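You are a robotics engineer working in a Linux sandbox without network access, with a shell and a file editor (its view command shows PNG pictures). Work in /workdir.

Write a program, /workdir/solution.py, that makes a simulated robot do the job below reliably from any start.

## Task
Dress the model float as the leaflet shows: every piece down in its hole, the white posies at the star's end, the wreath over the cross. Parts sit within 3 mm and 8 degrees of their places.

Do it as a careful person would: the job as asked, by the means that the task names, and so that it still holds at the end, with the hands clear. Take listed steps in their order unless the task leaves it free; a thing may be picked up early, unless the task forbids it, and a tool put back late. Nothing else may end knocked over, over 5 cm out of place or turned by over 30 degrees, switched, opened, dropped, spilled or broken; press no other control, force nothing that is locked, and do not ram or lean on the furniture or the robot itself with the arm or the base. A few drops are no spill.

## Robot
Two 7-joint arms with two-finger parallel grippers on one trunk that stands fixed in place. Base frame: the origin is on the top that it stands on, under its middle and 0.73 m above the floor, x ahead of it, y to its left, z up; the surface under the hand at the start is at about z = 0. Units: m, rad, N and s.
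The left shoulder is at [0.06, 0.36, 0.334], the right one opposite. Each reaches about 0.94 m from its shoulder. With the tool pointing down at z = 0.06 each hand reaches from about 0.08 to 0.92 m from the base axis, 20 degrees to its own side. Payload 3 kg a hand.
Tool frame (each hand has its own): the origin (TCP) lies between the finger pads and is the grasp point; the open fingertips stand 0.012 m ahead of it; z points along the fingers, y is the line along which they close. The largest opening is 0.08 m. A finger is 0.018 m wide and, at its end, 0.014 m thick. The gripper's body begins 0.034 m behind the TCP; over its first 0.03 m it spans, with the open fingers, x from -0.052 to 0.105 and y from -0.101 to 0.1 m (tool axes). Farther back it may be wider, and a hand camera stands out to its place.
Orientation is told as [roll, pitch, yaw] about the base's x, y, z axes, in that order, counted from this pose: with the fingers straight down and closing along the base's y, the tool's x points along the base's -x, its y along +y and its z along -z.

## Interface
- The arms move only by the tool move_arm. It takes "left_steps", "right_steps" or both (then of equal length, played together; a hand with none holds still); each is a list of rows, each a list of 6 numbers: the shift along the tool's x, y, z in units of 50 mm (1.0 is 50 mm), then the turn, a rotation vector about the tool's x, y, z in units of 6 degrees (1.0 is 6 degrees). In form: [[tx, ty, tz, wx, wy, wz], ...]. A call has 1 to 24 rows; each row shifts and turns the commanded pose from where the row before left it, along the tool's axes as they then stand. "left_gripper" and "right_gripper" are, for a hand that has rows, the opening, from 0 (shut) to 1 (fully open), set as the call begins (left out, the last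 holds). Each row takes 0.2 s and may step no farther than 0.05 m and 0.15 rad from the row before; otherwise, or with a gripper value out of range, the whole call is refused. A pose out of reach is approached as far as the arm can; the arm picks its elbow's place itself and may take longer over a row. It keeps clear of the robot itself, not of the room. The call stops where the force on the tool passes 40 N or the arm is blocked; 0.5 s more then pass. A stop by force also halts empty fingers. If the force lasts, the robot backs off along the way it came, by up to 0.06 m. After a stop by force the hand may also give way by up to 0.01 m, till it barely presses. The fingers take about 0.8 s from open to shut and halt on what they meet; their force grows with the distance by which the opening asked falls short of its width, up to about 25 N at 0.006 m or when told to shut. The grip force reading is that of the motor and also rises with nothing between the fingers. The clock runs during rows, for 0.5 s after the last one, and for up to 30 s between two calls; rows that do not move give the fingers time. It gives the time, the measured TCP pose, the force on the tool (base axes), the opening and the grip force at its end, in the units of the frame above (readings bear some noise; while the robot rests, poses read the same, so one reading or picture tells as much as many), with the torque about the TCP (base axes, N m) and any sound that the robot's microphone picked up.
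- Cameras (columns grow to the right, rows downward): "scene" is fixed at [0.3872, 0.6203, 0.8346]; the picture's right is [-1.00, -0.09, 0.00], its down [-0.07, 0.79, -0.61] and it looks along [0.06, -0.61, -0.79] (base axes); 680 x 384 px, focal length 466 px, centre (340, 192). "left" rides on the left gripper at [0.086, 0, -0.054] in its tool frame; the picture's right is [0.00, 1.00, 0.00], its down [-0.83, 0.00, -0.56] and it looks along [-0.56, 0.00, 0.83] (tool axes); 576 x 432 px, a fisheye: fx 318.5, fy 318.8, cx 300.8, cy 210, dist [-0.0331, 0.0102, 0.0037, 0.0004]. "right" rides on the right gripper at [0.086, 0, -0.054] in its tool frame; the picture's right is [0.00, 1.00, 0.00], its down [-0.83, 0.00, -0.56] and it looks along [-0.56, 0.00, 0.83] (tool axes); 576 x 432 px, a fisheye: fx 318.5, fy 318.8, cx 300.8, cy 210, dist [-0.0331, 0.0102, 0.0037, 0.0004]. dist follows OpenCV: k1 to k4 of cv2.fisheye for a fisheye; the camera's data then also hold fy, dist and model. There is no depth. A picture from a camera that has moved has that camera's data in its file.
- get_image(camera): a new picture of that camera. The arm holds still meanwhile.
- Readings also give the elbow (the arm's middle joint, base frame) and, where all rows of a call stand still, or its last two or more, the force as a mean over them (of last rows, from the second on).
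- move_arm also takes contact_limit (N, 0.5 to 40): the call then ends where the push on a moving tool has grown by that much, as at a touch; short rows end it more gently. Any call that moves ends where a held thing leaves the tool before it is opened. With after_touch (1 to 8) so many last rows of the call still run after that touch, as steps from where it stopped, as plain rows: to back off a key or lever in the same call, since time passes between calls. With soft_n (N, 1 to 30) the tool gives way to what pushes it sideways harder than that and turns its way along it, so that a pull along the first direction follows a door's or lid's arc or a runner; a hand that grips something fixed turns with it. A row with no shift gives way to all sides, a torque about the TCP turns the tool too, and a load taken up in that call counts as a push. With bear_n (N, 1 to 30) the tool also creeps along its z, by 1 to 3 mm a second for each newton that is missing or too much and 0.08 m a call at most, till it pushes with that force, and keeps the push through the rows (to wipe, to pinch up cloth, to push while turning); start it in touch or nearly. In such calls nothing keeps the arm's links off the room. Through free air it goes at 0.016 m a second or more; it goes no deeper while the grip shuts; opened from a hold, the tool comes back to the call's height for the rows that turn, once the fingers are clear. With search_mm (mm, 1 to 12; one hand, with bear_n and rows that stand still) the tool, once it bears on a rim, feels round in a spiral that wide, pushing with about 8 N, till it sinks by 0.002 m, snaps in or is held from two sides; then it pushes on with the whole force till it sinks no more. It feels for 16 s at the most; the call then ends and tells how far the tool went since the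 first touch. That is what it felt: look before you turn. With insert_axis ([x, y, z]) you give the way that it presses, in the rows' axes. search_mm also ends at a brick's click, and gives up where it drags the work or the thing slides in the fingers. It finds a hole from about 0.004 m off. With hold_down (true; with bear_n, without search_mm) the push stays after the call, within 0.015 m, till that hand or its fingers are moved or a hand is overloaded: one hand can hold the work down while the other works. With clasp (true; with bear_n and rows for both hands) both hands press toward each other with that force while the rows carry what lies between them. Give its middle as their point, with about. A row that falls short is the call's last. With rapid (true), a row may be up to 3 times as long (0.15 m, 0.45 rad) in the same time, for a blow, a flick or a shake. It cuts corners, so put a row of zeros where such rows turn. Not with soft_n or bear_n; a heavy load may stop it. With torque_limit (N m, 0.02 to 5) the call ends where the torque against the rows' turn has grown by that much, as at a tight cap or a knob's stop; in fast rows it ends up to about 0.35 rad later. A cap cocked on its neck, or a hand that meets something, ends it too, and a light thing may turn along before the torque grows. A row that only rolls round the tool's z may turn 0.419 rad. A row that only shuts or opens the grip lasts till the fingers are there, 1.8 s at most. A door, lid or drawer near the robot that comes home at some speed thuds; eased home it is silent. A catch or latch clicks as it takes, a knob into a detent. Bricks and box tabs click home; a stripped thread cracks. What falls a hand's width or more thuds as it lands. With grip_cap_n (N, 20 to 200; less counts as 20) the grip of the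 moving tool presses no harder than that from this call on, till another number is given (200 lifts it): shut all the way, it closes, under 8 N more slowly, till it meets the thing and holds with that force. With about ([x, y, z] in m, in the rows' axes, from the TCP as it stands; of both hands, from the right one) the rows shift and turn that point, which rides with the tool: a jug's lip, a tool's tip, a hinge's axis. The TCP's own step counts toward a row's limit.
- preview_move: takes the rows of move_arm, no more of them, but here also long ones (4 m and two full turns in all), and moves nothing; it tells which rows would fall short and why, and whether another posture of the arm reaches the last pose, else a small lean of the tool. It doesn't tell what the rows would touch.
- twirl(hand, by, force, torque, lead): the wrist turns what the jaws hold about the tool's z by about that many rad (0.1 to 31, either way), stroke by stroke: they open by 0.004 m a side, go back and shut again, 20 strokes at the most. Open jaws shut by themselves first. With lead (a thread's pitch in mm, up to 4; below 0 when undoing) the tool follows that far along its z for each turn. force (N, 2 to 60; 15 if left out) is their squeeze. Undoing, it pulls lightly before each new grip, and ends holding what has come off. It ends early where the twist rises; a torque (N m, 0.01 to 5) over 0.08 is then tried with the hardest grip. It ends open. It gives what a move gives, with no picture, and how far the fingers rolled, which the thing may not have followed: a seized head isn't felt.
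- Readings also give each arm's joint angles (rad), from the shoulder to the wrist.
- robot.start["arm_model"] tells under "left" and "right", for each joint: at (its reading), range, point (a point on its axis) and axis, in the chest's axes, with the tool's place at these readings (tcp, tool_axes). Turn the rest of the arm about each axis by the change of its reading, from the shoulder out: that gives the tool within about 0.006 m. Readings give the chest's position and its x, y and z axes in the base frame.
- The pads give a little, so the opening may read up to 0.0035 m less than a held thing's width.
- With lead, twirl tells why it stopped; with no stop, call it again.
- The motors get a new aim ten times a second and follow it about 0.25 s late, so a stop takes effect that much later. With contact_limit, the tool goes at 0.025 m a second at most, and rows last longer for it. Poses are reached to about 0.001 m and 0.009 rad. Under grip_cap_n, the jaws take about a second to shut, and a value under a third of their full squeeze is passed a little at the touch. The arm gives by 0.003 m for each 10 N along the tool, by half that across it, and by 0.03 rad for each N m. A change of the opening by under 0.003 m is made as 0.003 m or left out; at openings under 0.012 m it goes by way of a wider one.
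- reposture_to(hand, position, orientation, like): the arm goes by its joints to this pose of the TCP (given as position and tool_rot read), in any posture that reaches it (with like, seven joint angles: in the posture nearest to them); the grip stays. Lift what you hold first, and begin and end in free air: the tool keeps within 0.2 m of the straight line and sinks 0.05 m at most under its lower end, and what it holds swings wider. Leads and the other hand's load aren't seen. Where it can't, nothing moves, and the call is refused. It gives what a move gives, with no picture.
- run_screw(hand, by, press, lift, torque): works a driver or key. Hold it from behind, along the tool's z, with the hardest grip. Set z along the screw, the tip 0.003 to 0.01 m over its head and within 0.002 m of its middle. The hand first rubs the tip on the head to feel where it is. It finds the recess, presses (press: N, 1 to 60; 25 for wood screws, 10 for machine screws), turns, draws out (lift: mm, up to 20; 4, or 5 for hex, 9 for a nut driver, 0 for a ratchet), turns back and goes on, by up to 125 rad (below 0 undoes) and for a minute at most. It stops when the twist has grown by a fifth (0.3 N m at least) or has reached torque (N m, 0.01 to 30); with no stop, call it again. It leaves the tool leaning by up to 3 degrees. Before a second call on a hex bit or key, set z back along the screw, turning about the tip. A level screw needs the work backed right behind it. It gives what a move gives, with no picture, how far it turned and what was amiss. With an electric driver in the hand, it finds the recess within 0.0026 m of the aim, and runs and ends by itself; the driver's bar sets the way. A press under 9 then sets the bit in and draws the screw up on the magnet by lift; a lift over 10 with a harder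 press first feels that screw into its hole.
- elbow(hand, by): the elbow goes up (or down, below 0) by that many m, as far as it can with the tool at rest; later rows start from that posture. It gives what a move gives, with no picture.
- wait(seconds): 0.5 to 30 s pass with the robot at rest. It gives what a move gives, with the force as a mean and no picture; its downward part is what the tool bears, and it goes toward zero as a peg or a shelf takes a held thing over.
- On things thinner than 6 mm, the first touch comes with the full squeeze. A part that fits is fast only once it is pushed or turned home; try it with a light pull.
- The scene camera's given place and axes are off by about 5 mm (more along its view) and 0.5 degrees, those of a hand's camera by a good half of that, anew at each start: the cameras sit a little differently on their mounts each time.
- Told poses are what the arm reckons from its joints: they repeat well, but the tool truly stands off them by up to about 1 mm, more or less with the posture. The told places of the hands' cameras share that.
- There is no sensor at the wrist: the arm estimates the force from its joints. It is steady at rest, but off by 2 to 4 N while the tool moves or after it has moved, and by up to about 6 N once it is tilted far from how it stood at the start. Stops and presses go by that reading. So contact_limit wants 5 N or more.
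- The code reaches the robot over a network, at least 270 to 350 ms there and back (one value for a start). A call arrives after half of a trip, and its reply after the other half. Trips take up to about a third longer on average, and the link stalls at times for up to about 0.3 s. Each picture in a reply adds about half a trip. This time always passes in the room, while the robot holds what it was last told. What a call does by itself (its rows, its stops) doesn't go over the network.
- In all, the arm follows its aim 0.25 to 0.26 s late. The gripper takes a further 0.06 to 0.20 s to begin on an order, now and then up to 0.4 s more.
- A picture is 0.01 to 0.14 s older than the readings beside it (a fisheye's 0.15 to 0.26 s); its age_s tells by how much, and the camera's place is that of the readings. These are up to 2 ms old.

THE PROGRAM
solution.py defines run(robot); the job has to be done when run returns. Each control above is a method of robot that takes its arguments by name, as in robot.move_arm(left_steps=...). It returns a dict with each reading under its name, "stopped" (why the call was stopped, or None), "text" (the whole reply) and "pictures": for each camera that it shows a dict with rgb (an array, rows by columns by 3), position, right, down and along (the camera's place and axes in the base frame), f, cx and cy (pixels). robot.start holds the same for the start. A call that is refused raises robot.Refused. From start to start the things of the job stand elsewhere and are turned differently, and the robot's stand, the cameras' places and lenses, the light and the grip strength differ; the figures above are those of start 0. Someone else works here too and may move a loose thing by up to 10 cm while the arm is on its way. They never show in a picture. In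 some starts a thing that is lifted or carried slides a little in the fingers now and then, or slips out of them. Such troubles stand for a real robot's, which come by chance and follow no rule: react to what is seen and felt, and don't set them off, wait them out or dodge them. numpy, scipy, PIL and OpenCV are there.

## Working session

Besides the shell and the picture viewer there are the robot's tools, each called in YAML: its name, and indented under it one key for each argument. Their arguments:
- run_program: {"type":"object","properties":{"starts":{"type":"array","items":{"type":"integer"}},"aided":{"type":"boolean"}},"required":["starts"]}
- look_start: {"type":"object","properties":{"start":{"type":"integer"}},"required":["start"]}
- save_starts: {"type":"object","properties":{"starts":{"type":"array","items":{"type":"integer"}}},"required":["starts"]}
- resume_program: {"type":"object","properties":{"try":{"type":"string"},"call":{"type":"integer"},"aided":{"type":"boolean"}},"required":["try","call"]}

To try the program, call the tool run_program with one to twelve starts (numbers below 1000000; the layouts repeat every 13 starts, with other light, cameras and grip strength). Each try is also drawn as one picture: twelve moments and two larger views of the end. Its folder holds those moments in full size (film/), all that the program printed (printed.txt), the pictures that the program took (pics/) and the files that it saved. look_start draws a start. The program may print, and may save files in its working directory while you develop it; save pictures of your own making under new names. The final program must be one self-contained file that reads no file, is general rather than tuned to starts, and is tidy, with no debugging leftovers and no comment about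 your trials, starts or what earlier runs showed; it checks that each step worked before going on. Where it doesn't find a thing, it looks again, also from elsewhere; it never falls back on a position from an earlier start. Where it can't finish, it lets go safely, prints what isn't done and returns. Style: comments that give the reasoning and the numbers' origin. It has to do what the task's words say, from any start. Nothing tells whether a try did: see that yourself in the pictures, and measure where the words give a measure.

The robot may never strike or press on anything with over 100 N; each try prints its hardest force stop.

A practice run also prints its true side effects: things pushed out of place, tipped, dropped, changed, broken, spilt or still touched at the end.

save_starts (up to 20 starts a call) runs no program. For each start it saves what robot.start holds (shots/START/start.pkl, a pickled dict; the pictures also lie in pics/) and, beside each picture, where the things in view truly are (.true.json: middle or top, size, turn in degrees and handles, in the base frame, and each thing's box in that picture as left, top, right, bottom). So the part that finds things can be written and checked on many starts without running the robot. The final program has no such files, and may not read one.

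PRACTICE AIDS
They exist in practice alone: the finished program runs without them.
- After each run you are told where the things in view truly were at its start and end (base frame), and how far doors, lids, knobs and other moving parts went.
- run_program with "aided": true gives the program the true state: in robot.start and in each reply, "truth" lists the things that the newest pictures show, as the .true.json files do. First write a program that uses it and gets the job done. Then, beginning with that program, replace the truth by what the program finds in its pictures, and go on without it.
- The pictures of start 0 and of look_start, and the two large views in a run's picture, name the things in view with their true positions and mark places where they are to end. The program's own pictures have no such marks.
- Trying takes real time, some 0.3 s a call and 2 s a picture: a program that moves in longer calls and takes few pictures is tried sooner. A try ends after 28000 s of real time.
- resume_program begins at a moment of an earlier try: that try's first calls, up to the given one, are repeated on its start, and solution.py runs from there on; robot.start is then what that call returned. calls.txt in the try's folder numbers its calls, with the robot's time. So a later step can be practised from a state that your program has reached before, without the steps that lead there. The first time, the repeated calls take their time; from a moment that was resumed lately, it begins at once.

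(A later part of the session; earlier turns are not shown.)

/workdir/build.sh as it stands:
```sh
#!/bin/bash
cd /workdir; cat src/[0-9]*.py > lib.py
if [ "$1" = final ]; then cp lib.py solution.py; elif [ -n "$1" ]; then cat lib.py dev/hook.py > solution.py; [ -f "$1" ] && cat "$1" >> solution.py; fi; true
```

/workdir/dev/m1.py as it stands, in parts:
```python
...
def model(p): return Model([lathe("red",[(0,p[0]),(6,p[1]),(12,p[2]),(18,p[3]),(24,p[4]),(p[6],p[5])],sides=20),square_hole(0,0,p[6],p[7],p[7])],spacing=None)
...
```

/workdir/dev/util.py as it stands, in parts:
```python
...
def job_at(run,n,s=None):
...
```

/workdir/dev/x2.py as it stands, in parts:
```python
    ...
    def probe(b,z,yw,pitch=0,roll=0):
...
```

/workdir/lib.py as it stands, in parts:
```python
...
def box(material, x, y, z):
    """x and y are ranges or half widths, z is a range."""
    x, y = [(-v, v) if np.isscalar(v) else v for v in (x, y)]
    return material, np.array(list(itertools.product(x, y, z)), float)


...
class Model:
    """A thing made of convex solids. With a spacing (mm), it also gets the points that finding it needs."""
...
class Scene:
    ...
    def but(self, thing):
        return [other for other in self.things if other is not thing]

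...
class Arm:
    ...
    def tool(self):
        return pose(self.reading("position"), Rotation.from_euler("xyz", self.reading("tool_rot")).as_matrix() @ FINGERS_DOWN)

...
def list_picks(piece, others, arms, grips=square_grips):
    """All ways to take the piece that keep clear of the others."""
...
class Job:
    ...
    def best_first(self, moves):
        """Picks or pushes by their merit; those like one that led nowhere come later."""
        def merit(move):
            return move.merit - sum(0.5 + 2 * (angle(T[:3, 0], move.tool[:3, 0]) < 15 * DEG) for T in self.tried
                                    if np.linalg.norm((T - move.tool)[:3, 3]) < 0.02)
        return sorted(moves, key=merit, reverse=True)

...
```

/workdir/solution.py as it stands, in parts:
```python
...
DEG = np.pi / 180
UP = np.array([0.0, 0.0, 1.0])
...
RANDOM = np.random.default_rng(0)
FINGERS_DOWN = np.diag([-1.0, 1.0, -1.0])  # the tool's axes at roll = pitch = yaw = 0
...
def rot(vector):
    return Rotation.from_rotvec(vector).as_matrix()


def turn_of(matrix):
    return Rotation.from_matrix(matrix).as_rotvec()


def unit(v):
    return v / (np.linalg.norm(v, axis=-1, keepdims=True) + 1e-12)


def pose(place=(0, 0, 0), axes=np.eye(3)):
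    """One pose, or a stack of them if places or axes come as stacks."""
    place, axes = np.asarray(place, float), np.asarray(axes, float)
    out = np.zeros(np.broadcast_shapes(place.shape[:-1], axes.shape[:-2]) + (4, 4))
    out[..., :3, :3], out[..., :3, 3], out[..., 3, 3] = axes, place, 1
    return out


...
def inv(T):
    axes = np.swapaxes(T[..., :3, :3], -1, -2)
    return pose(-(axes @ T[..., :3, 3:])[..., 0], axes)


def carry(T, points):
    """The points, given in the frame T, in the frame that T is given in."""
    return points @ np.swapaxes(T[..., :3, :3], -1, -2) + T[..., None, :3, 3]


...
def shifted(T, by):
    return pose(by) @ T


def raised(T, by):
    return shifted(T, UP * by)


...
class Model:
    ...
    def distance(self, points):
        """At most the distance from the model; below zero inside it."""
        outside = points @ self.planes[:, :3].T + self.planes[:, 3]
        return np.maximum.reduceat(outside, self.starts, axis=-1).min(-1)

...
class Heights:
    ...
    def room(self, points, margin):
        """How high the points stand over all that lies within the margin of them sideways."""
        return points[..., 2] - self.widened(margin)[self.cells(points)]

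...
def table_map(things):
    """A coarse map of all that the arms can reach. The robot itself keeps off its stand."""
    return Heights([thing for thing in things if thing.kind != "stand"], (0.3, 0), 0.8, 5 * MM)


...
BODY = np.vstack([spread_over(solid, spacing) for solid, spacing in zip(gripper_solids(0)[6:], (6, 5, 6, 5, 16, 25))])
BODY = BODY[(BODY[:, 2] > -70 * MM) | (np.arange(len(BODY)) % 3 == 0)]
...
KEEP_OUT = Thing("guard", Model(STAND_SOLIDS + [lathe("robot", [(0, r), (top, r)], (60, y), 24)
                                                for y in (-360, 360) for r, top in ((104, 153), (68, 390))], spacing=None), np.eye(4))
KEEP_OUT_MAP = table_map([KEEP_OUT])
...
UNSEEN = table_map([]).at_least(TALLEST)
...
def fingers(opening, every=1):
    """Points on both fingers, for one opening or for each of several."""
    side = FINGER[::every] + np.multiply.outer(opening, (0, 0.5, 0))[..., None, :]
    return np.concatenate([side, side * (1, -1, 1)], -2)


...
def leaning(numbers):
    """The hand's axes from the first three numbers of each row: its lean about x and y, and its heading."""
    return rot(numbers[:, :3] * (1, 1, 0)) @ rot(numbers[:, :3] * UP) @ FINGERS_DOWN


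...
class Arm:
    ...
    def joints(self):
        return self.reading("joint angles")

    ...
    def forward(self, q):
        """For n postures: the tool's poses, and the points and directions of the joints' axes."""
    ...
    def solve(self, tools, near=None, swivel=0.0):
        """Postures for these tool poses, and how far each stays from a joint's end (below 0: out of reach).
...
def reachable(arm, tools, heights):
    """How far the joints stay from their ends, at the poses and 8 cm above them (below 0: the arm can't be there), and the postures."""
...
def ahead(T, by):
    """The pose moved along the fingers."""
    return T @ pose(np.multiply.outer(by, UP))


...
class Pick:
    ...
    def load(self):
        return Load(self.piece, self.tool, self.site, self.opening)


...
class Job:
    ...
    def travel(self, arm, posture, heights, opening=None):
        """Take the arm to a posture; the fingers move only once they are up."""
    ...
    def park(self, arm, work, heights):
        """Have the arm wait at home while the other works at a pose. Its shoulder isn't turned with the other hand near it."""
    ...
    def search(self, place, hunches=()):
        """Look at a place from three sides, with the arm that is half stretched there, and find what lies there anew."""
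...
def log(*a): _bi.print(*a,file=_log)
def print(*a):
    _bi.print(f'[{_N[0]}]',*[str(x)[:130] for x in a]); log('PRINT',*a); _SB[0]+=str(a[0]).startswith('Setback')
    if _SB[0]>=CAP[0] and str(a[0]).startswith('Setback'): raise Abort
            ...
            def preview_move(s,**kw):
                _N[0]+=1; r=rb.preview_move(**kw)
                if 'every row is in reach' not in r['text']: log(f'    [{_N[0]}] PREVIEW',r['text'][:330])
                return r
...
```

View /workdir/pics/a.png

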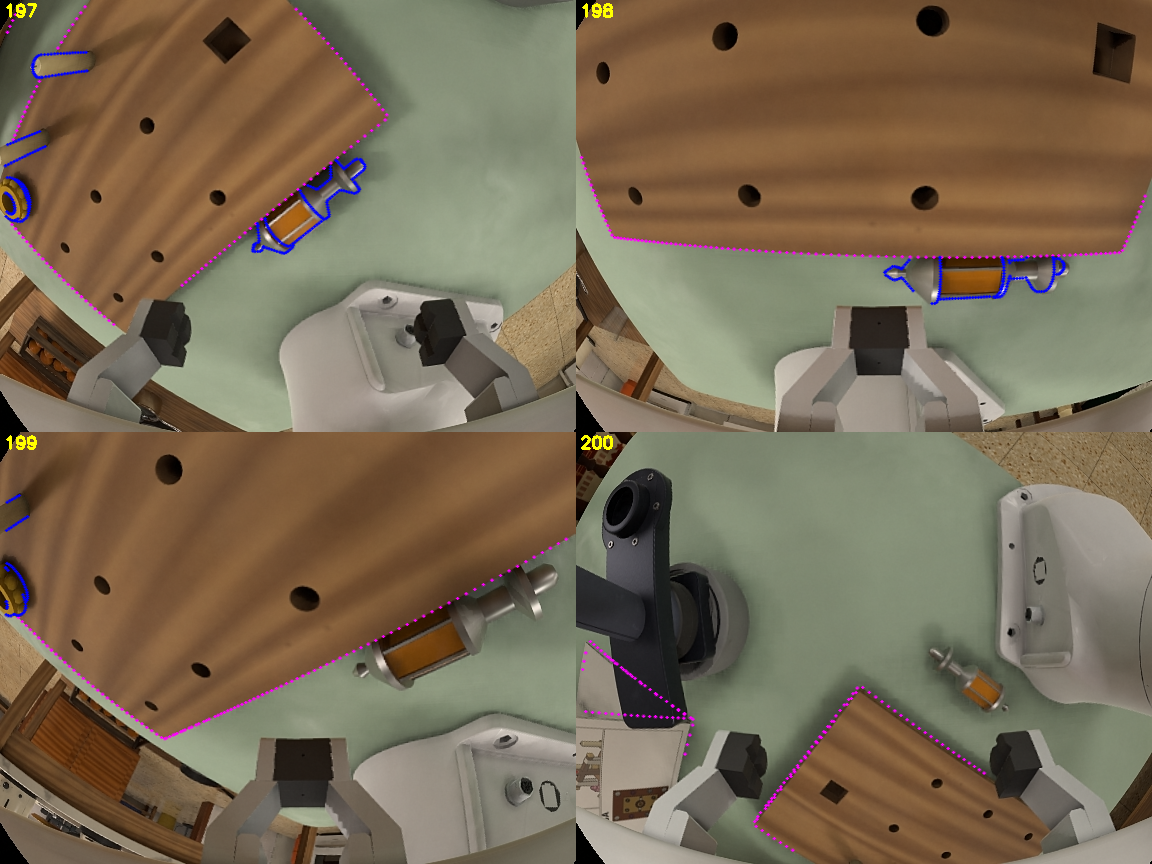

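```bash
cd /workdir && cat dev/x1.py dev/x2.py | cut -c1-220; grep -h "PREVIEW" runs/01[89]_*/log.txt runs/02*/log.txt | grep -v "^$" | sed 's/.*PREVIEW//' | sed 's/[0-9.-]\+/N/g' | cut -c1-100 | sort | uniq -c | sort -rn | head; grep -c PREVIEW runs/01[89]_*/log.txt runs/02*/log.txt | grep -v ':0'; grep -h REFUSED runs/02*/log.txt | cut -c1-260 | head
```

```text
CANDS=[('(2, 111, 219)', 'left', [[-0.90948, 0.38155, -0.16515, 0.09743], [0.378, 0.92425, 0.05366, 0.21471], [0.17311, -0.01362, -0.98481, 0.01554]], [1.399, -1.678, 0.2, 2.987, 0.341, 1.553, 0.846], 'spare -1.00 clear 

import re
def run(robot):
    J=Job(robot); _J[0]=J; L,R=J.arms
    def rep(arm,q):
        T=arm.forward(np.array(q)[None])[0][0]
        arm.order("reposture_to", hand=arm.side, position=T[:3, 3].tolist(), like=list(q), orientation=Rotation.from_matrix(T[:3, :3] @ FINGERS_DOWN).as_euler("xyz").tolist()); arm.aim=arm.tool
    def prev(arm,goals):
        rows=[];at=arm.tool
        for g in goals:
            ch=inv(at)@g; at=g; rows.append(np.r_[ch[:3,3]/.05,turn_of(ch[:3,:3])/(6*DEG)].tolist())
        try: r=robot.preview_move(**{arm.side+'_steps':rows})['text']
        except robot.Refused as e: return 'REFUSED '+str(e)
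        return re.sub('; it does with.*','',r).replace('hand would fall short','').replace('(1 is at the shoulder)','').replace('no clear posture reaches the last pose from here','NO').replace('another posture of the arm
    def tuck(b): rep(L,[-b,0,b-.44,1.9,0,1.25,-.785])
    last=None
    for name,side,T,q,note in CANDS:
        if side=='left': continue
        T=np.vstack([T,(0,0,0,1)]); T=pose(T[:3,3],rot(turn_of(T[:3,:3]))); arm=R
        if name!=last: tuck(np.arctan2(T[1,3]-.36,T[0,3]-.06)); last=name
        top=raised(T,.3); qs=np.linspace(arm.joints,arm.solve(top[None],near=np.array(q))[0][0],6)[1:-1]
        log(name,'z',T[:3,2].round(2),'x',T[:3,0].round(2),note,prev(arm,[*arm.forward(qs)[0],top,raised(T,.2),raised(T,.1),raised(T,.05),T]))
    tuck(-45*DEG)
    d=np.array([.7071,-.7071,0])
    R.follow([pose((.35,0,.38),FINGERS_DOWN)])
    for z in (.012,.06,.15,.3):
        for yw in (-135,-45,45):
            # tool x toward/away/sideways
            A=rot(UP*yw*DEG)@FINGERS_DOWN
            g=[pose(np.array([.06,.36,z])+d*r,A) for r in (.3,.24,.22,.2,.19,.18,.17,.16,.15,.14,.13,.12,.11,.1,.09,.08)]
            log('column z',z,'x',A[:,0].round(2),prev(R,g))
    for z in (.012,.06,.15,.3):
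        for yw in (0,-90):
            A=rot(UP*yw*DEG)@FINGERS_DOWN
            g=[pose((r,0,z),A) for r in (.3,.24,.22,.2,.19,.18,.17,.16,.15,.14,.13,.12,.11,.1,.09,.08)]
            log('mast z',z,'x',A[:,0].round(2),prev(R,g))
    L.look(); R.look()
import re
def run(robot):
    J=Job(robot); _J[0]=J; L,R=J.arms
    def rep(arm,q):
        T=arm.forward(np.array(q)[None])[0][0]
        arm.order("reposture_to", hand=arm.side, position=T[:3, 3].tolist(), like=list(q), orientation=Rotation.from_matrix(T[:3, :3] @ FINGERS_DOWN).as_euler("xyz").tolist()); arm.aim=arm.tool
    def prev(arm,goals):
        rows=[];at=arm.tool
        for g in goals:
            ch=inv(at)@g; at=g; rows.append(np.r_[ch[:3,3]/.05,turn_of(ch[:3,:3])/(6*DEG)].tolist())
        try: r=robot.preview_move(**{arm.side+'_steps':rows})['text']
        except robot.Refused as e: return None,0,'REFUSED '+str(e)
        m=re.search(r'\(row (\d+): (.*?); short by ([0-9.]+) m',r)
        return (int(m[1])-1,float(m[3]),m[2][-12:]) if m else (None,0,r)
    def tuck(b): rep(L,[-b,0,b-.44,1.9,0,1.25,-.785])
    tuck(-45*DEG)
    R.follow([pose((.35,0.05,.38),FINGERS_DOWN)])
    out=[]
    def probe(b,z,yw,pitch=0,roll=0):
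        # yw 0: back box toward the column; pitch>0: leaning away from the column
        d=np.array([np.cos(b*DEG),np.sin(b*DEG),0]); t=np.cross(UP,d)
        A=rot(t*pitch*DEG)@rot(d*roll*DEG)@rot(UP*(b+180+yw)*DEG)@FINGERS_DOWN
        rs=np.r_[.27,np.linspace(.24,.07,19)]
        g=[pose(np.array([.06,.36,z])+d*r,A) for r in rs]
        top=pose((.35,.1,.3),A); qs=np.linspace(R.joints,R.solve(top[None])[0][0],4)[1:]
        k,s,why=prev(R,[*R.forward(qs)[0],*g])
        r=None if k is None or k<4 else rs[k-3]+s
        out.append((b,z,yw,pitch,roll,r,why)); log(b,z,yw,pitch,roll,r and round(r*1e3),why)
    for b in (-105,-90,-75,-60,-45,-30,-15,0,15):
        for yw in (0,-90,90): probe(b,.014,yw)
    for z in (.03,.05,.07,.09,.1,.11,.12,.14):
        probe(-45,z,0); probe(-45,z,90)
    for yw in range(-180,180,15): probe(-45,.014,yw)
    for yw in (0,180,90,-90,45,135):
        for p in (15,30,45,60,85): probe(-45,.014 if p<80 else .05,yw,p)
    for yw in (0,):
        for ro in (-40,-20,20,40): probe(-45,.014,yw,10,ro)
    R.grip(0)
    for p in (45,60,85): probe(-45,.014 if p<80 else .05,180,p)
    _pk.dump(out,open('probe.pkl','wb'))
    140  right hand would fall short: row N, N (row N: the arm would meet the robot's body; short by N m and
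     28  right hand would fall short: row N (row N: the arm would meet the robot's body; short by N m and N 
      2  right hand would fall short: row N, N, N, N (row N: the arm would meet the robot's body; short by N
      2  left hand would fall short: row N (row N: the arm would meet the robot's body; short by N m and N r
      1  right hand would fall short: row N, N, N, N, N, N, N, N, N, N, N, N (row N: the arm would meet the 
      1  right hand would fall short: row N, N, N, N, N, N (row N: the arm would meet the robot's body; shor
      1  right hand would fall short: row N, N, N (row N: the arm would meet the robot's body; short by N m 
runs/018_start35/log.txt:4
runs/019_start55/log.txt:2
runs/020_start62/log.txt:2
runs/021_start70/log.txt:139
runs/022_start80/log.txt:5
runs/022_start90/log.txt:23
    [728] REFUSED right reposture_to [ 0.9  0.4  0.6  2.2 -0.2  0.8  0.9] [ 1.7  0.4  0.   2.2 -0.3  0.8  1.1] the right arm's order was refused: it found no way there; nothing moved
    [731] REFUSED right reposture_to [ 0.8  0.6  0.9  2.2 -0.8  1.   1.5] [ 1.6  0.5  0.1  2.2 -0.6  0.8  1.5] the right arm's order was refused: it found no way there; nothing moved
    [774] REFUSED right reposture_to [ 0.7 -0.  -0.1  1.5  0.1  1.7  0.5] [ 2.1  0.5 -0.3  0.9  0.1  1.8  1.8] the right arm's order was refused: it found no way there; nothing moved
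    [778] REFUSED right reposture_to [ 0.7  0.  -0.   1.4  0.1  1.8  0.5] [ 2.1  0.4 -0.4  1.   0.1  1.8  0.9] the right arm's order was refused: it found no way there; nothing moved
    [784] REFUSED right reposture_to [ 1.   0.7  1.   1.9 -0.8  1.   1.5] [ 1.6  0.7  0.4  1.7 -0.8  1.1  0.3] the right arm's order was refused: it found no way there; nothing moved
    [787] REFUSED right reposture_to [ 1.2  0.9  0.9  1.7 -1.1  1.3  0.4] [ 2.2  0.7 -0.1  1.5 -0.8  1.3 -0.9] the right arm's order was refused: it found no way there; nothing moved
    [934] REFUSED right reposture_to [ 0.9 -0.2 -0.2  2.1 -0.2  1.4 -0.8] [ 2.3  0.2 -0.5  1.8 -0.3  1.6 -0.8] the right arm's order was refused: it found no way there; nothing moved
    [936] REFUSED right reposture_to [ 0.9 -0.2 -0.2  2.1 -0.2  1.4 -0.8] [ 2.3  0.2 -0.5  1.8 -0.3  1.5 -0.9] the right arm's order was refused: it found no way there; nothing moved
    [978] REFUSED right reposture_to [1.1 0.1 0.3 2.3 0.7 0.9 1. ] [ 2.3  0.2 -0.4  2.2 -0.5  1.1 -0.9] the right arm's order was refused: it found no way there; nothing moved
    [1003] REFUSED right reposture_to [ 0.9 -0.2 -0.2  2.4 -0.3  1.1 -0.5] [ 2.3  0.2 -0.4  2.2 -0.5  0.9 -0.9] the right arm's order was refused: it found no way there; nothing moved
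```

```bash
cd /workdir && cat > dev/x3.py <<'E'

import re
def run(robot):
    J=Job(robot); _J[0]=J; L,R=J.arms
    def prev(arm,goals):
        rows=[];at=arm.tool
        for g in goals:
            ch=inv(at)@g; at=g; rows.append(np.r_[ch[:3,3]/.05,turn_of(ch[:3,:3])/(6*DEG)].tolist())
        try: r=robot.preview_move(**{arm.side+'_steps':rows})['text']
        except robot.Refused as e: return None,0,'REFUSED '+str(e)
        m=re.search(r'\(row (\d+): (.*?); short by ([0-9.]+) m and ([0-9.]+)',r)
        return (int(m[1])-1,float(m[3]),m[2][-12:]+' '+m[4]) if m else (None,0,r[:60])
    flat=table_map([]); out=[]
    for b0 in (-95,-60):
        d0=np.array([np.cos(b0*DEG),np.sin(b0*DEG),0])
        top=pose(np.array([.06,.36,.3])+d0*.21+(.04,0,0),rot(UP*45*DEG)@FINGERS_DOWN)
        work=pose(np.array([.06,.36,.02])+d0*.14)
        J.park(L,work,UNSEEN)
        J.travel(R,R.solve(top[None])[0][0],UNSEEN,.03)
        n=0
        while n<220:
            b=b0+RANDOM.uniform(-22,22); d=np.array([np.cos(b*DEG),np.sin(b*DEG),0])
            row=RANDOM.uniform((-.8,-.8,-np.pi),(.8,.8,np.pi),(1,3))
            if np.hypot(*row[0,:2])>.85: continue
            A=leaning(row)[0]; z=RANDOM.choice([.016,.016,.03,.06])
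            rs=np.arange(.26,.07,-.002); G=pose(np.array([.06,.36,z])+d*rs[:,None],A)
            c=KEEP_OUT_MAP.room(carry(G,np.vstack([BODY[::3],fingers(.03,5)])),0).min(1)>0
            if not c[:8].all(): continue
            r0=rs[np.argmin(c)]
            rs=r0+np.linspace(.04,-.028,18); G=pose(np.array([.06,.36,z])+d*rs[:,None],A)
            sp,q=reachable(R,G[[0,8]],flat)
            if sp.min()<.25 or abs(q[0,6]-R.joints[6])>2.6: continue
            up=R.solve(raised(G[0],.15)[None],q[0])[0][0]
            way=[*R.forward(np.linspace(R.joints,up,5)[1:])[0],raised(G[0],.07)]
            k,s,why=prev(R,[*way,*G]); n+=1
            out.append((b,z,G,None if k is None else k-5,s,why,q[1],L.joints)); log(round(b),z,k,s,why)
    _pk.dump(out,open('probe.pkl','wb'))
E
./build.sh dev/x3.py && tail -3 solution.py | cut -c1-80
```

```text
            k,s,why=prev(R,[*way,*G]); n+=1
            out.append((b,z,G,None if k is None else k-5,s,why,q[1],L.joints)); 
    _pk.dump(out,open('probe.pkl','wb'))
```

run_program:
  starts: [12]
  aided: true

```text
start 12: the program ran to its end; ended at 269 s after 453 calls; force stops 0; side effects: none; picture: runs/023_start12/film.png
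truly, at the start (base frame, m): model float middle [0.455, 0.01, 0.054], turned -41.0 degrees; white posy middle [0.66, -0.297, 0.013], turned 84.0 degrees; pink posy middle [0.651, -0.383, 0.013], turned 110.0 degrees; brass knocker middle [0.743, -0.083, 0.009], turned 6.0 degrees; gilt candlestick middle [0.669, -0.211, 0.034], turned 133.0 degrees; gilt candlestick middle [0.732, -0.248, 0.026], turned 132.0 degrees; little taper middle [0.585, -0.12, 0.037], turned 133.0 degrees; little lantern middle [0.619, -0.257, 0.054], turned 133.0 degrees; little lantern middle [0.577, -0.212, 0.054], turned 133.0 degrees; little taper middle [0.535, -0.166, 0.037], turned 133.0 degrees; wooden cross middle [0.527, -0.258, 0.076], turned 133.0 degrees; yellow wreath middle [0.356, 0.205, 0.027], turned 135.0 degrees; pink posy middle [0.313, 0.249, 0.044], turned 135.0 degrees; white posy middle [0.351, 0.313, 0.013], turned -79.0 degrees; little taper middle [0.308, 0.157, 0.037], turned 135.0 degrees; gilt candlestick middle [0.057, 0.185, 0.011], turned -149.0 degrees
truly, at the end (base frame, m): model float middle [0.455, 0.01, 0.054], turned -41.0 degrees; white posy middle [0.66, -0.297, 0.013], turned 84.0 degrees; pink posy middle [0.651, -0.383, 0.013], turned 110.0 degrees; brass knocker middle [0.743, -0.083, 0.009], turned 6.0 degrees; gilt candlestick middle [0.669, -0.211, 0.034], turned 133.0 degrees; gilt candlestick middle [0.732, -0.248, 0.026], turned 132.0 degrees; little taper middle [0.585, -0.12, 0.037], turned 133.0 degrees; little lantern middle [0.619, -0.257, 0.054], turned 133.0 degrees; little lantern middle [0.577, -0.212, 0.054], turned 133.0 degrees; little taper middle [0.535, -0.166, 0.037], turned 133.0 degrees; wooden cross middle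 [0.527, -0.258, 0.076], turned 133.0 degrees; yellow wreath middle [0.356, 0.205, 0.027], turned 135.0 degrees; pink posy middle [0.313, 0.249, 0.044], turned 135.0 degrees; white posy middle [0.351, 0.313, 0.013], turned -79.0 degrees; little taper middle [0.308, 0.157, 0.037], turned 135.0 degrees; gilt candlestick middle [0.057, 0.185, 0.011], turned -149.0 degrees
```

```bash
cd /workdir && export OMP_NUM_THREADS=1 OPENBLAS_NUM_THREADS=1 && ./build.sh dev && ls runs/023_start12 && cat > dev/y2.py <<'E'
from dev.util import *
import collections
out=load('runs/023_start12/probe.pkl')
print(collections.Counter((o[5][:13],None if o[3] is None else o[3]<=0) for o in out))
pts=np.vstack([BODY,fingers(.03)])
rows=[]
for b,z,G,k,s,why,q,lq in out:
    if k is None or k<=0: continue
    d=unit(G[0,:3,3]-G[-1,:3,3]); T=shifted(G[k],d*min(s,.004))
    P=carry(T,pts); dist=KEEP_OUT.model.distance(P); i=dist.argmin()
    rows.append((dist[i]*1e3,b,z*1e3,*(pts[i]*1e3),*((P[i]-(.06,.36,0))*1e3),s*1e3,float(why.split()[-1])))
R=np.array(rows); R=R[np.argsort(-R[:,0])]
print(len(R),np.percentile(R[:,0],[0,5,25,50,75,90,95,100]).round(1))
print(R[:40].round(0)); print(R[40::18].round(0))
E
python -m dev.y2
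```

```text
calls.txt
film
film.png
log.txt
pics
printed.txt
probe.pkl
solution.py
Counter({("robot's body ", False): 418, ("robot's body ", True): 14, ('he other arm ', False): 6, ('he other arm ', True): 1, ('every row is ', None): 1})
424 [-25.1 -11.8  -6.1  -4.   -1.9  -0.3   0.7  13.6]
[[  14. -108.   60.  -53.  -19.  -87.  -65.  -98.  132.    6.    0.]
 [  10. -106.   30.   20.  -95. -140.  -91.  -80.   96.    6.    0.]
 [   9.  -77.   30.  -53.  -19.  -87.   16. -111.  112.    7.    0.]
 [   4.  -68.   30.  -38.  -27. -265.   53.  -48.  249.    4.    0.]
 [   3.  -68.   30.  -53.  -19.  -48.   29. -104.   80.    4.    0.]
 [   3.  -74.   60.   -3.  104.  -93.   56.  -91.  115.    4.    0.]
 [   3.  -78.   30.  -20.  -95. -135.   70.  -80.  119.    4.    0.]
 [   2.  -48.   60.  -53.  -19.  -48.   95.  -47.  107.    4.    0.]
 [   2.  -84.   30.  -20.   87. -135.  -14. -105.  154.    5.    0.]
 [   2.  -53.   30.    9.   29.   12.   75.  -75.   36.    4.    0.]
 [   2.  -66.   60.  -53.   19.  -48.   69.  -80.  119.    4.    0.]
 [   2.  -55.   60.   -9.   15.   12.   49.  -94.   55.    4.    0.]
 [   2.  -65.   30.    9.   29.   12.   54.  -92.   36.    4.    0.]
 [   2.  -43.   60.   -9.   29.   12.   62.  -85.   73.    4.    0.]
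 [   1.  -82.   60.  -53.   19.  -48.   35.  -99.   92.    4.    0.]
 [   1.  -71.   60.   -9.  -29.   12.   45.  -95.   52.    5.    0.]
 [   1.  -74.   60.   14.  104.  -93.   24. -102.  138.    3.    0.]
 [   1.  -60.   60.  -20. -101.  -41.   96.  -40.   70.    6.    0.]
 [   1.  -74.   60.  -21.  104.  -93.   54.  -90.  105.    4.    0.]
 [   1.  -53.   60.  -53.   19.  -48.   53.  -91.  127.    3.    0.]
 [   1.  -54.   30.   -9.   29.   12.   44.  -95.   39.    4.    0.]
 [   1.  -81.   30.  -49.    0. -168.   72.  -76.  141.    4.    0.]
 [   1.  -79.   60.  -53.  -19.  -48.   41.  -96.  106.    4.    0.]
 [   0.  -48.   60.   -9.   28.   12.   51.  -92.   59.    4.    0.]
 [   0.  -44.   60.  111.   15.  -66.   54.  -90.  113.    3.    0.]
 [   0.  -52.   30.   15.  101.  -41.   70.  -77.  104.    3.    0.]
 [   0.  -81.   60.  -19.  -99.  -38.   87.  -57.   61.    4.    0.]
 [   0.  -72.   60.    9.   29.   12.   43.  -95.   59.    5.    0.]
 [   0.  -84.   60.  -53.   19.  -48.   27. -101.  121.    4.    0.]
 [   0.  -42.   60.  -53.  -19.  -87.   65.  -81.  141.    4.    0.]
 [   0.  -48.   16.  -21.  103.  -69.   91.  -53.   67.    5.    0.]
 [   0.  -46.   30.  -53.  -19.  -48.   49.  -92.   91.    3.    0.]
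 [   0.  -40.   16.  -53.   19.  -48.   77.  -71.   83.    5.    0.]
 [   0.  -74.   60.  -53.   19.  -48.   41.  -95.  120.    4.    0.]
 [   0.  -49.   60.  -53.  -19.  -48.   53.  -90.  110.    5.    0.]
 [   0.  -55.   60.  -53.   19.  -48.   77.  -70.   98.    4.    0.]
 [   0.  -60.   30.  -53.   19.  -48.   46.  -93.   86.    4.    0.]
 [  -0.  -49.   60.    9.   29.   12.   81.  -64.   60.    7.    0.]
 [  -0.  -78.   60.  -53.  -17.  -48.   27. -101.  117.    4.    0.]
 [  -0.  -78.   60.  -53.   19.  -48.   51.  -91.   88.    6.    0.]]
[[  -0.  -81.   60.    9.  101.  -41.   31.  -99.  142.    4.    0.]
 [  -1.  -42.   30.  -53.   19.  -48.   71.  -75.   92.    3.    0.]
 [  -1.  -65.   60.    9.   99.  -38.   53.  -88.  152.    3.    0.]
 [  -2.  -77.   60.   21.  104.  -95.   37.  -95.  146.    3.    0.]
 [  -2.  -71.   60.  -53.   19.  -87.   55.  -85.  136.    5.    0.]
 [  -2.  -56.   60.   21.  103.  -69.   87.  -53.   85.    4.    0.]
 [  -3.  -87.   60.  -53.   19.  -68.   26.  -98.  116.    5.    0.]
 [  -3.  -69.   16.  -53.   19.  -48.   30.  -96.   74.    6.    0.]
 [  -3.  -76.   30.  -20.  -95. -135.   59.  -81.  138.    7.    0.]
 [  -4.  -48.   60.  102.   15.  -52.   61.  -79.  149.    5.    0.]
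 [  -4.  -76.   30.  -20. -101.  -41.   27.  -97.   89.    4.    0.]
 [  -4.  -62.   30.  -21. -103.  -86.   43.  -89.  117.    5.    0.]
 [  -5.  -88.   30.   21.  104.  -95.   22.  -97.  110.    6.    0.]
 [  -5.  -44.   30.   98.   15.  -46.   33.  -93.  121.    4.    0.]
 [  -5.  -78.   16.   20.  101.  -41.   49.  -86.   54.    6.    0.]
 [  -6.  -74.   60.   21. -103.  -86.  -12.  -97.  147.    3.    0.]
 [  -6.  -75.   30.  -21.  101.  -95.   -8.  -97.  139.    7.    0.]
 [  -7.  -50.   30.   98.   15.  -46.   47.  -85.  127.    7.    0.]
 [  -8.  -82.   30.   20.   95. -140.   44.  -85.  124.    3.    0.]
 [  -9.  -80.   16.   20. -101.  -41.  -13.  -93.   70.    5.    0.]
 [ -12.  -79.   16.  -20.   95. -135.   28.  -88.  120.    3.    0.]
 [ -19.  -73.   30.  -20.   95. -135.  -21.  -82.  106.    4.    0.]]
```

```bash
cd /workdir && export OMP_NUM_THREADS=1 OPENBLAS_NUM_THREADS=1 && cat > dev/y3.py <<'E'
from dev.util import *
J,v=job_at('022_start90',204)
S=J.scene
p=[x for x in S.loose if x.kind=='lantern' and x.T[2,2]<.5][0]
k=J.best_first(list_picks(p,S.but(p),J.arms))[0]
pts=np.vstack([BODY,fingers(.03)])
P=carry(k.tool,pts); d=KEEP_OUT.model.distance(P)
for i in np.argsort(d)[:40:8]: print(d[i]*1e3,pts[i]*1e3,(P[i]-(.06,.36,0))*1e3)
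print('T0=np.array(%s)'%k.tool.round(5).tolist()); print('Q0=np.array(%s)'%k.arm.joints.round(3).tolist()); print(J.arms[0].joints)
open('/tmp/t0.py','w').write('\nT0=np.array(%s)\nQ0=np.array(%s)\n'%(k.tool.round(5).tolist(),k.arm.joints.round(3).tolist()))
out=load('runs/023_start12/probe.pkl')
for b,z,G,k,s,why,q,lq in out:
    if k is None or k<=0: continue
    dd=unit(G[0,:3,3]-G[-1,:3,3]); T=shifted(G[k],dd*min(s,.004))
    P=carry(T,pts); dist=KEEP_OUT.model.distance(P); i=dist.argmin()
    if P[i,0]<.06-.02: print(round(b),(dist[i]*1e3).round(),pts[i]*1e3,((P[i]-(.06,.36,0))*1e3).round())
E
python -m dev.y3
```

```text
10.171897949373676 [ 98. -15. -46.] [  40.28 -106.41  112.5 ]
11.491423250317073 [ 20.   -98.03 -41.  ] [-67.56 -93.17  77.88]
12.838367217172546 [104.57 -15.   -60.14] [  40.41 -109.24  127.84]
14.141407799253852 [ 98.21 -15.   -58.43] [  36.93 -112.1   123.04]
15.408139151881633 [ 13.86 -99.57 -39.  ] [-71.96 -94.73  73.15]
T0=np.array([[0.62407, 0.72938, 0.28026, 0.06295], [0.57505, -0.67156, 0.46725, 0.20865], [0.52901, -0.13043, -0.83853, 0.02013], [0.0, 0.0, 0.0, 1.0]])
Q0=np.array([0.956, 0.546, 0.592, 2.238, -1.852, 0.51, -0.798])
[ 1.36 -0.09 -1.89  1.88  0.22  1.27 -0.94]
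-74 -6.0 [-19.93  92.31 -40.69] [-26. -94. 132.]
-89 -8.0 [-21.4   91.73 -58.07] [-22. -94. 145.]
-85 -13.0 [-20.96 103.87 -92.65] [-31. -85. 104.]
-101 -14.0 [ -20.     95.   -135.43] [-38. -81. 126.]
-84 -9.0 [111.  15. -66.] [-28. -91. 144.]
-85 -7.0 [-21.28 101.46 -95.32] [-26. -94. 140.]
-108 14.0 [-53.  -19.  -86.5] [-65. -98. 132.]
-78 -7.0 [ -20.     95.   -135.43] [-24. -95. 138.]
-79 -1.0 [  20. -101.  -41.] [-48. -91.  66.]
-102 -8.0 [-21.01 100.66 -80.83] [-41. -87. 142.]
-76 -6.0 [  20.2  -101.59  -51.54] [-25. -95.  65.]
-106 10.0 [  20.  -95. -140.] [-91. -80.  96.]
-76 -11.0 [-21.28 101.46 -95.32] [-21. -90. 129.]
-90 -8.0 [-20.52 102.57 -69.17] [-33. -90. 139.]
-79 -8.0 [-20.96 103.87 -92.65] [-26. -92. 145.]
-104 -1.0 [ -48.86    0.   -168.38] [-74. -72. 149.]
-90 -8.0 [ -20.     95.   -135.43] [-36. -88. 124.]
-88 -7.0 [-21.27  91.37 -51.49] [-25. -94. 145.]
-71 -9.0 [ 19.38 -98.94 -38.12] [-32. -89.  80.]
-70 -10.0 [  20. -101.  -41.] [-27. -90. 106.]
-73 -19.0 [ -20.     95.   -135.43] [-21. -82. 106.]
```

```bash
cd /workdir && python - <<'E'
s=open('dev/x3.py').read()
s=s.replace("for b0 in (-95,-60):","for b0 in (-100,):").replace("while n<220:","while n<330:").replace("b=b0+RANDOM.uniform(-22,22)","b=b0+RANDOM.uniform(-25,15)")
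s=s.replace("np.linspace(.04,-.028,18)","np.linspace(.05,-.018,18)").replace("sp.min()<.25","sp.min()<.12").replace("G[[0,8]]","G[[0,10]]")
s=s.replace("            sp,q=reachable","            P=carry(G[12],BODY[::3])\n            if P[KEEP_OUT.model.distance(P).argmin(),0]>.06-.035: continue\n            sp,q=reachable")
s=s.replace("    _pk.dump(out","""    for k in range(13):
        v=np.zeros(6)
        if k: v[(k-1)//2]=(1 if k%2 else -1)*(.006 if k<7 else .07)
        T=pose(T0[:3,3]+v[:3],rot(v[3:])@rot(turn_of(T0[:3,:3]))); G=ahead(T,np.linspace(-.04,.028,18))
        up=R.solve(raised(G[0],.15)[None],Q0)[0][0]
        log('VAR',v,prev(R,[*R.forward(np.linspace(R.joints,up,5)[1:])[0],raised(G[0],.07),*G]))
    _pk.dump(out""")
open('dev/x4.py','w').write(open('/tmp/t0.py').read()+s)
E
./build.sh dev/x4.py && python -c "import ast;ast.parse(open('solution.py').read())"
```

```text
(no output)
```

run_program:
  starts: [12]
  aided: true

```text
start 12: the program ran to its end; ended at 707 s after 349 calls; force stops 0; side effects: none; picture: runs/024_start12/film.png
truly, at the start (base frame, m): model float middle [0.455, 0.01, 0.054], turned -41.0 degrees; white posy middle [0.66, -0.297, 0.013], turned 84.0 degrees; pink posy middle [0.651, -0.383, 0.013], turned 110.0 degrees; brass knocker middle [0.743, -0.083, 0.009], turned 6.0 degrees; gilt candlestick middle [0.669, -0.211, 0.034], turned 133.0 degrees; gilt candlestick middle [0.732, -0.248, 0.026], turned 132.0 degrees; little taper middle [0.585, -0.12, 0.037], turned 133.0 degrees; little lantern middle [0.619, -0.257, 0.054], turned 133.0 degrees; little lantern middle [0.577, -0.212, 0.054], turned 133.0 degrees; little taper middle [0.535, -0.166, 0.037], turned 133.0 degrees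; wooden cross middle [0.527, -0.258, 0.076], turned 133.0 degrees; yellow wreath middle [0.356, 0.205, 0.027], turned 135.0 degrees; pink posy middle [0.313, 0.249, 0.044], turned 135.0 degrees; white posy middle [0.351, 0.313, 0.013], turned -79.0 degrees; little taper middle [0.308, 0.157, 0.037], turned 135.0 degrees; gilt candlestick middle [0.057, 0.185, 0.011], turned -149.0 degrees
truly, at the end (base frame, m): model float middle [0.455, 0.01, 0.054], turned -41.0 degrees; white posy middle [0.66, -0.297, 0.013], turned 84.0 degrees; pink posy middle [0.651, -0.383, 0.013], turned 110.0 degrees; brass knocker middle [0.743, -0.083, 0.009], turned 6.0 degrees; gilt candlestick middle [0.669, -0.211, 0.034], turned 133.0 degrees; gilt candlestick middle [0.732, -0.248, 0.026], turned 132.0 degrees; little taper middle [0.585, -0.12, 0.037], turned 133.0 degrees; little lantern middle [0.619, -0.257, 0.054], turned 133.0 degrees; little lantern middle [0.577, -0.212, 0.054], turned 133.0 degrees; little taper middle [0.535, -0.166, 0.037], turned 133.0 degrees; wooden cross middle [0.527, -0.258, 0.076], turned 133.0 degrees; yellow wreath middle [0.356, 0.205, 0.027], turned 135.0 degrees; pink posy middle [0.313, 0.249, 0.044], turned 135.0 degrees; white posy middle [0.351, 0.313, 0.013], turned -79.0 degrees; little taper middle [0.308, 0.157, 0.037], turned 135.0 degrees; gilt candlestick middle [0.057, 0.185, 0.011], turned -149.0 degrees
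```

```bash
cd /workdir && ./build.sh dev && export OMP_NUM_THREADS=1 OPENBLAS_NUM_THREADS=1 && grep VAR runs/024_start12/log.txt | cut -c1-150; cat > dev/y4.py <<'E'
from dev.util import *
import collections
out=load('runs/024_start12/probe.pkl')
print(collections.Counter((o[5][:13],None if o[3] is None else o[3]<=0) for o in out))
pts=np.vstack([BODY,fingers(.03)])
rows=[];B=[]
for b,z,G,k,s,why,q,lq in out+load('runs/023_start12/probe.pkl'):
    if k is None or k<=0 or 'body' not in why: continue
    d=unit(G[0,:3,3]-G[-1,:3,3]); T=shifted(G[k],d*min(s,.004)); B.append(T)
    P=carry(T,pts); dist=KEEP_OUT.model.distance(P); i=dist.argmin()
    rows.append((dist[i]*1e3,b,z*1e3,*(pts[i]*1e3),*((P[i]-(.06,.36,0))*1e3),s*1e3))
R=np.array(rows); pickle.dump(np.array(B),open('dev/bound.pkl','wb'))
im=np.full((700,1400,3),255,np.uint8)
for r in R:
    c=cv2.applyColorMap(np.uint8([[np.clip(128+r[0]*6,0,255)]]),cv2.COLORMAP_JET)[0,0].tolist()
    cv2.circle(im,(int(400+r[6]*2.5),int(100-r[7]*2.5)),4,c,-1); cv2.circle(im,(int(1100+r[6]*2.5),int(650-r[8]*2.5)),4,c,-1)
cv2.circle(im,(400,100),260,(0,0,0),1); cv2.line(im,(1100,0),(1100,650),(0,0,0)); cv2.line(im,(800,650),(1400,650),(0,0,0))
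cv2.imwrite('pics/a.png',im)
R=R[np.argsort(-R[:,0])]; print(R[:120:4].round(0))
E
python -m dev.y4
```

```text
VAR [0. 0. 0. 0. 0. 0.] (15, 0.004, "robot's body 0.0")
VAR [0.01 0.   0.   0.   0.   0.  ] (15, 0.004, "robot's body 0.0")
VAR [-0.01  0.    0.    0.    0.    0.  ] (15, 0.004, "robot's body 0.0")
VAR [0.   0.01 0.   0.   0.   0.  ] (12, 0.004, "robot's body 0.0")
VAR [ 0.   -0.01  0.    0.    0.    0.  ] (19, 0.007, "robot's body 0.0")
VAR [0.   0.   0.01 0.   0.   0.  ] (15, 0.004, "robot's body 0.0")
VAR [ 0.    0.   -0.01  0.    0.    0.  ] (15, 0.004, "robot's body 0.0")
VAR [0.   0.   0.   0.07 0.   0.  ] (5, 0.035, "robot's body 0.0")
VAR [ 0.    0.    0.   -0.07  0.    0.  ] (13, 0.006, "robot's body 0.0")
VAR [0.   0.   0.   0.   0.07 0.  ] (15, 0.004, "robot's body 0.0")
VAR [ 0.    0.    0.    0.   -0.07  0.  ] (15, 0.003, "robot's body 0.0")
VAR [0.   0.   0.   0.   0.   0.07] (18, 0.005, "robot's body 0.0")
VAR [ 0.    0.    0.    0.    0.   -0.07] (12, 0.003, "robot's body 0.0")
Counter({("robot's body ", False): 182, ("robot's body ", True): 129, ('he other arm ', False): 15, ('every row is ', None): 4})
[[  20. -111.   60.  -53.  -19.  -68.  -63. -108.  119.    5.]
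 [  17. -110.   60.  -49.    0. -108. -108.  -87.  122.    4.]
 [  16. -109.   30.  -53.  -19.  -87.  -65. -101.   92.    4.]
 [  14. -109.   60.  -53.  -19.  -87.  -56. -104.  133.    3.]
 [  13. -106.   30.  -53.  -19.  -87.  -59. -101.   93.    6.]
 [  12. -108.   30.  -53.  -19.  -87.  -61.  -99.  101.    7.]
 [  11. -105.   60.  -53.  -19.  -68.  -59.  -99.  103.    7.]
 [  11. -108.   60.   21. -103.  -86. -120.  -81.   81.    6.]
 [  10. -100.   30.  -20.   95. -135. -103.  -75.  120.    3.]
 [   9. -106.   60.  -20.  -95. -135. -110.  -79.  116.    4.]
 [   8. -108.   30.  -20.   95. -135. -112.  -68.  118.    4.]
 [   7. -108.   60.  -21.  101.  -95.  -71.  -85.  130.    4.]
 [   7. -108.   60.  -23.  -81.  -93.  -32. -106.  153.    6.]
 [   5. -103.   60.   20.  -95. -140.  -68.  -85.  133.    5.]
 [   4.  -92.   60.   22.  -99.  -93.  -57.  -92.  124.    7.]
 [   4. -106.   30.  -20.   95. -135.  -70.  -82.  139.    5.]
 [   3.  -97.   30.  -20.   95. -135.  -68.  -82.  111.    5.]
 [   3.  -74.   60.   -3.  104.  -93.   56.  -91.  115.    4.]
 [   2.  -86.   60.  -20.   95. -135.  -72.  -79.   94.    5.]
 [   2.  -99.   30.  -35.   35. -265.  -15.  -69.  253.    4.]
 [   2.  -66.   60.  -53.   19.  -48.   69.  -80.  119.    4.]
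 [   2.  -91.   60.  -23.  -86.  -87.   20. -104.  153.    5.]
 [   1. -109.   60.  -20.   65. -135. -147.  -71.  110.    4.]
 [   1.  -89.   60.   20. -101.  -41.  -55.  -90.  113.    6.]
 [   1.  -86.   30.  -35.  -35. -168.  -12. -104.  149.    4.]
 [   1.  -74.   60.  -21.  104.  -93.   54.  -90.  105.    4.]
 [   1.  -79.   60.  -53.  -19.  -48.   41.  -96.  106.    4.]
 [   0.  -81.   60.  -19.  -99.  -38.   87.  -57.   61.    4.]
 [   0.  -48.   16.  -21.  103.  -69.   91.  -53.   67.    5.]
 [   0.  -74.   60.  -53.   19.  -48.   41.  -95.  120.    4.]]
```

View /workdir/pics/a.png

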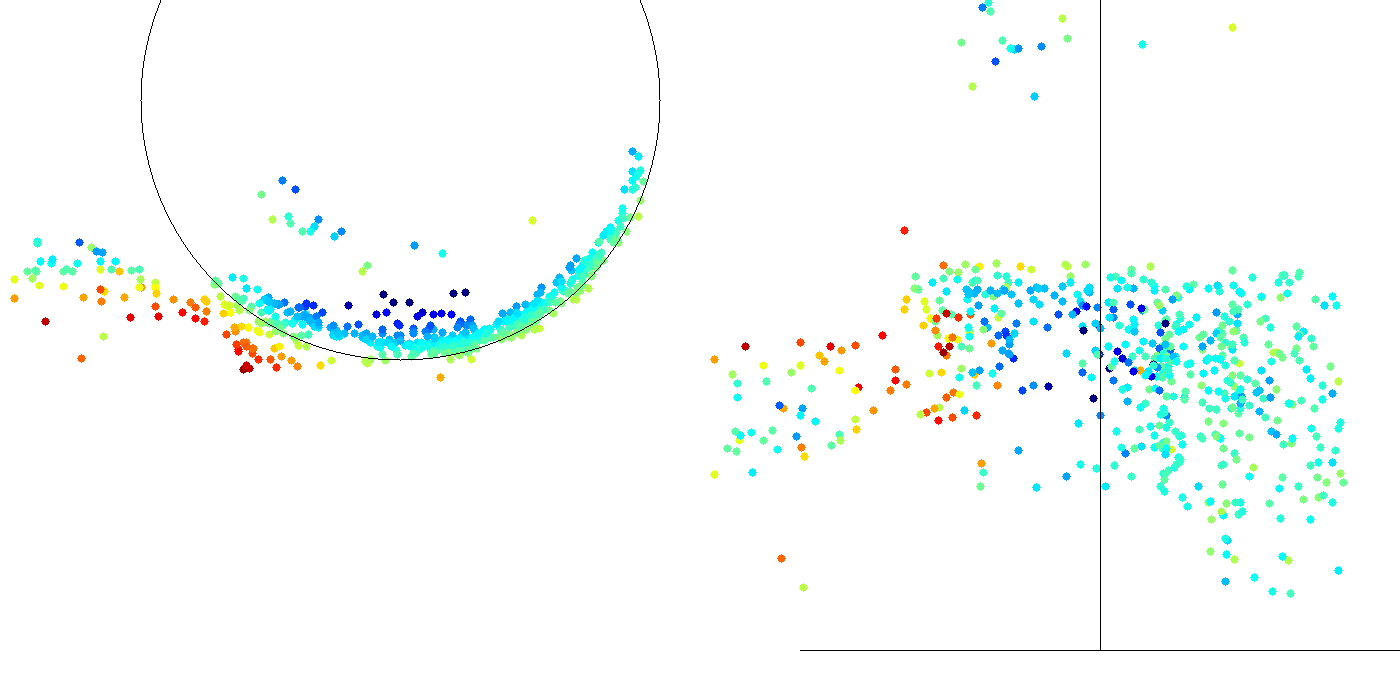

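```bash
cd /workdir && export OMP_NUM_THREADS=1 OPENBLAS_NUM_THREADS=1 && cat > dev/y5.py <<'E'
from dev.util import *
B=load('dev/bound.pkl'); pts=np.vstack([BODY,fingers(.03)])
P=carry(B,pts)
d0=np.array([KEEP_OUT.model.distance(p).min() for p in P])
for back,half in ((-90,92),(-90,96),(-90,100),(-60,96),(-60,100),(-40,100),(-40,104)):
    m=Model([box('robot',(back,60),(360-half,360+half),(0,153))],spacing=None)
    d1=np.array([m.distance(p).min() for p in P]); d=np.minimum(d0,d1)
    print(back,half,(d1<d0).sum(),np.percentile(d[d1<d0]*1e3,[0,5,25,50,75,90,95,100]).round(0),'over 3mm:',(d>.003).sum())
print((d0>.003).sum())
# side plane
sel=[]
for p,T in zip(P,B):
    q=p[(p[:,2]<.153)&(p[:,0]>-.1)]; i=q[:,1].argmax()
    if q[i,0]<.03: sel.append(((q[i]-(.06,.36,0))*1e3))
sel=np.array(sel)
for lo in range(-160,-30,13):
    s=sel[(sel[:,0]>=lo)&(sel[:,0]<lo+13)]
    if len(s): print(lo,len(s),np.percentile(s[:,1],[0,10,50,90,100]).round(0))
E
python -m dev.y5
```

```text
-90 92 150 [-31. -24. -15. -10.  -6.  -2.  -1.   2.] over 3mm: 4
-90 96 172 [-32. -28. -17. -13.  -9.  -5.  -3.   2.] over 3mm: 3
-90 100 195 [-36. -29. -20. -15. -11.  -8.  -6.   1.] over 3mm: 3
-60 96 172 [-23. -19. -14. -10.  -7.  -3.  -2.   2.] over 3mm: 3
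-60 100 195 [-27. -21. -17. -13.  -9.  -6.  -5.   1.] over 3mm: 3
-40 100 192 [-24. -19. -14. -11.  -8.  -5.  -3.   3.] over 3mm: 4
-40 104 221 [-25. -22. -16. -13.  -9.  -6.  -4.   3.] over 3mm: 4
67
-160 12 [-93. -88. -73. -52. -50.]
-147 16 [-90. -87. -75. -63. -58.]
-134 16 [-91. -80. -67. -59. -57.]
-121 14 [-79. -76. -68. -64. -61.]
-108 20 [-92. -89. -76. -68. -68.]
-95 11 [-94. -92. -81. -74. -73.]
-82 14 [-88. -84. -80. -73. -72.]
-69 27 [-94. -91. -82. -75. -71.]
-56 31 [-110.  -93.  -84.  -80.  -77.]
-43 26 [-98. -91. -87. -82. -81.]
```

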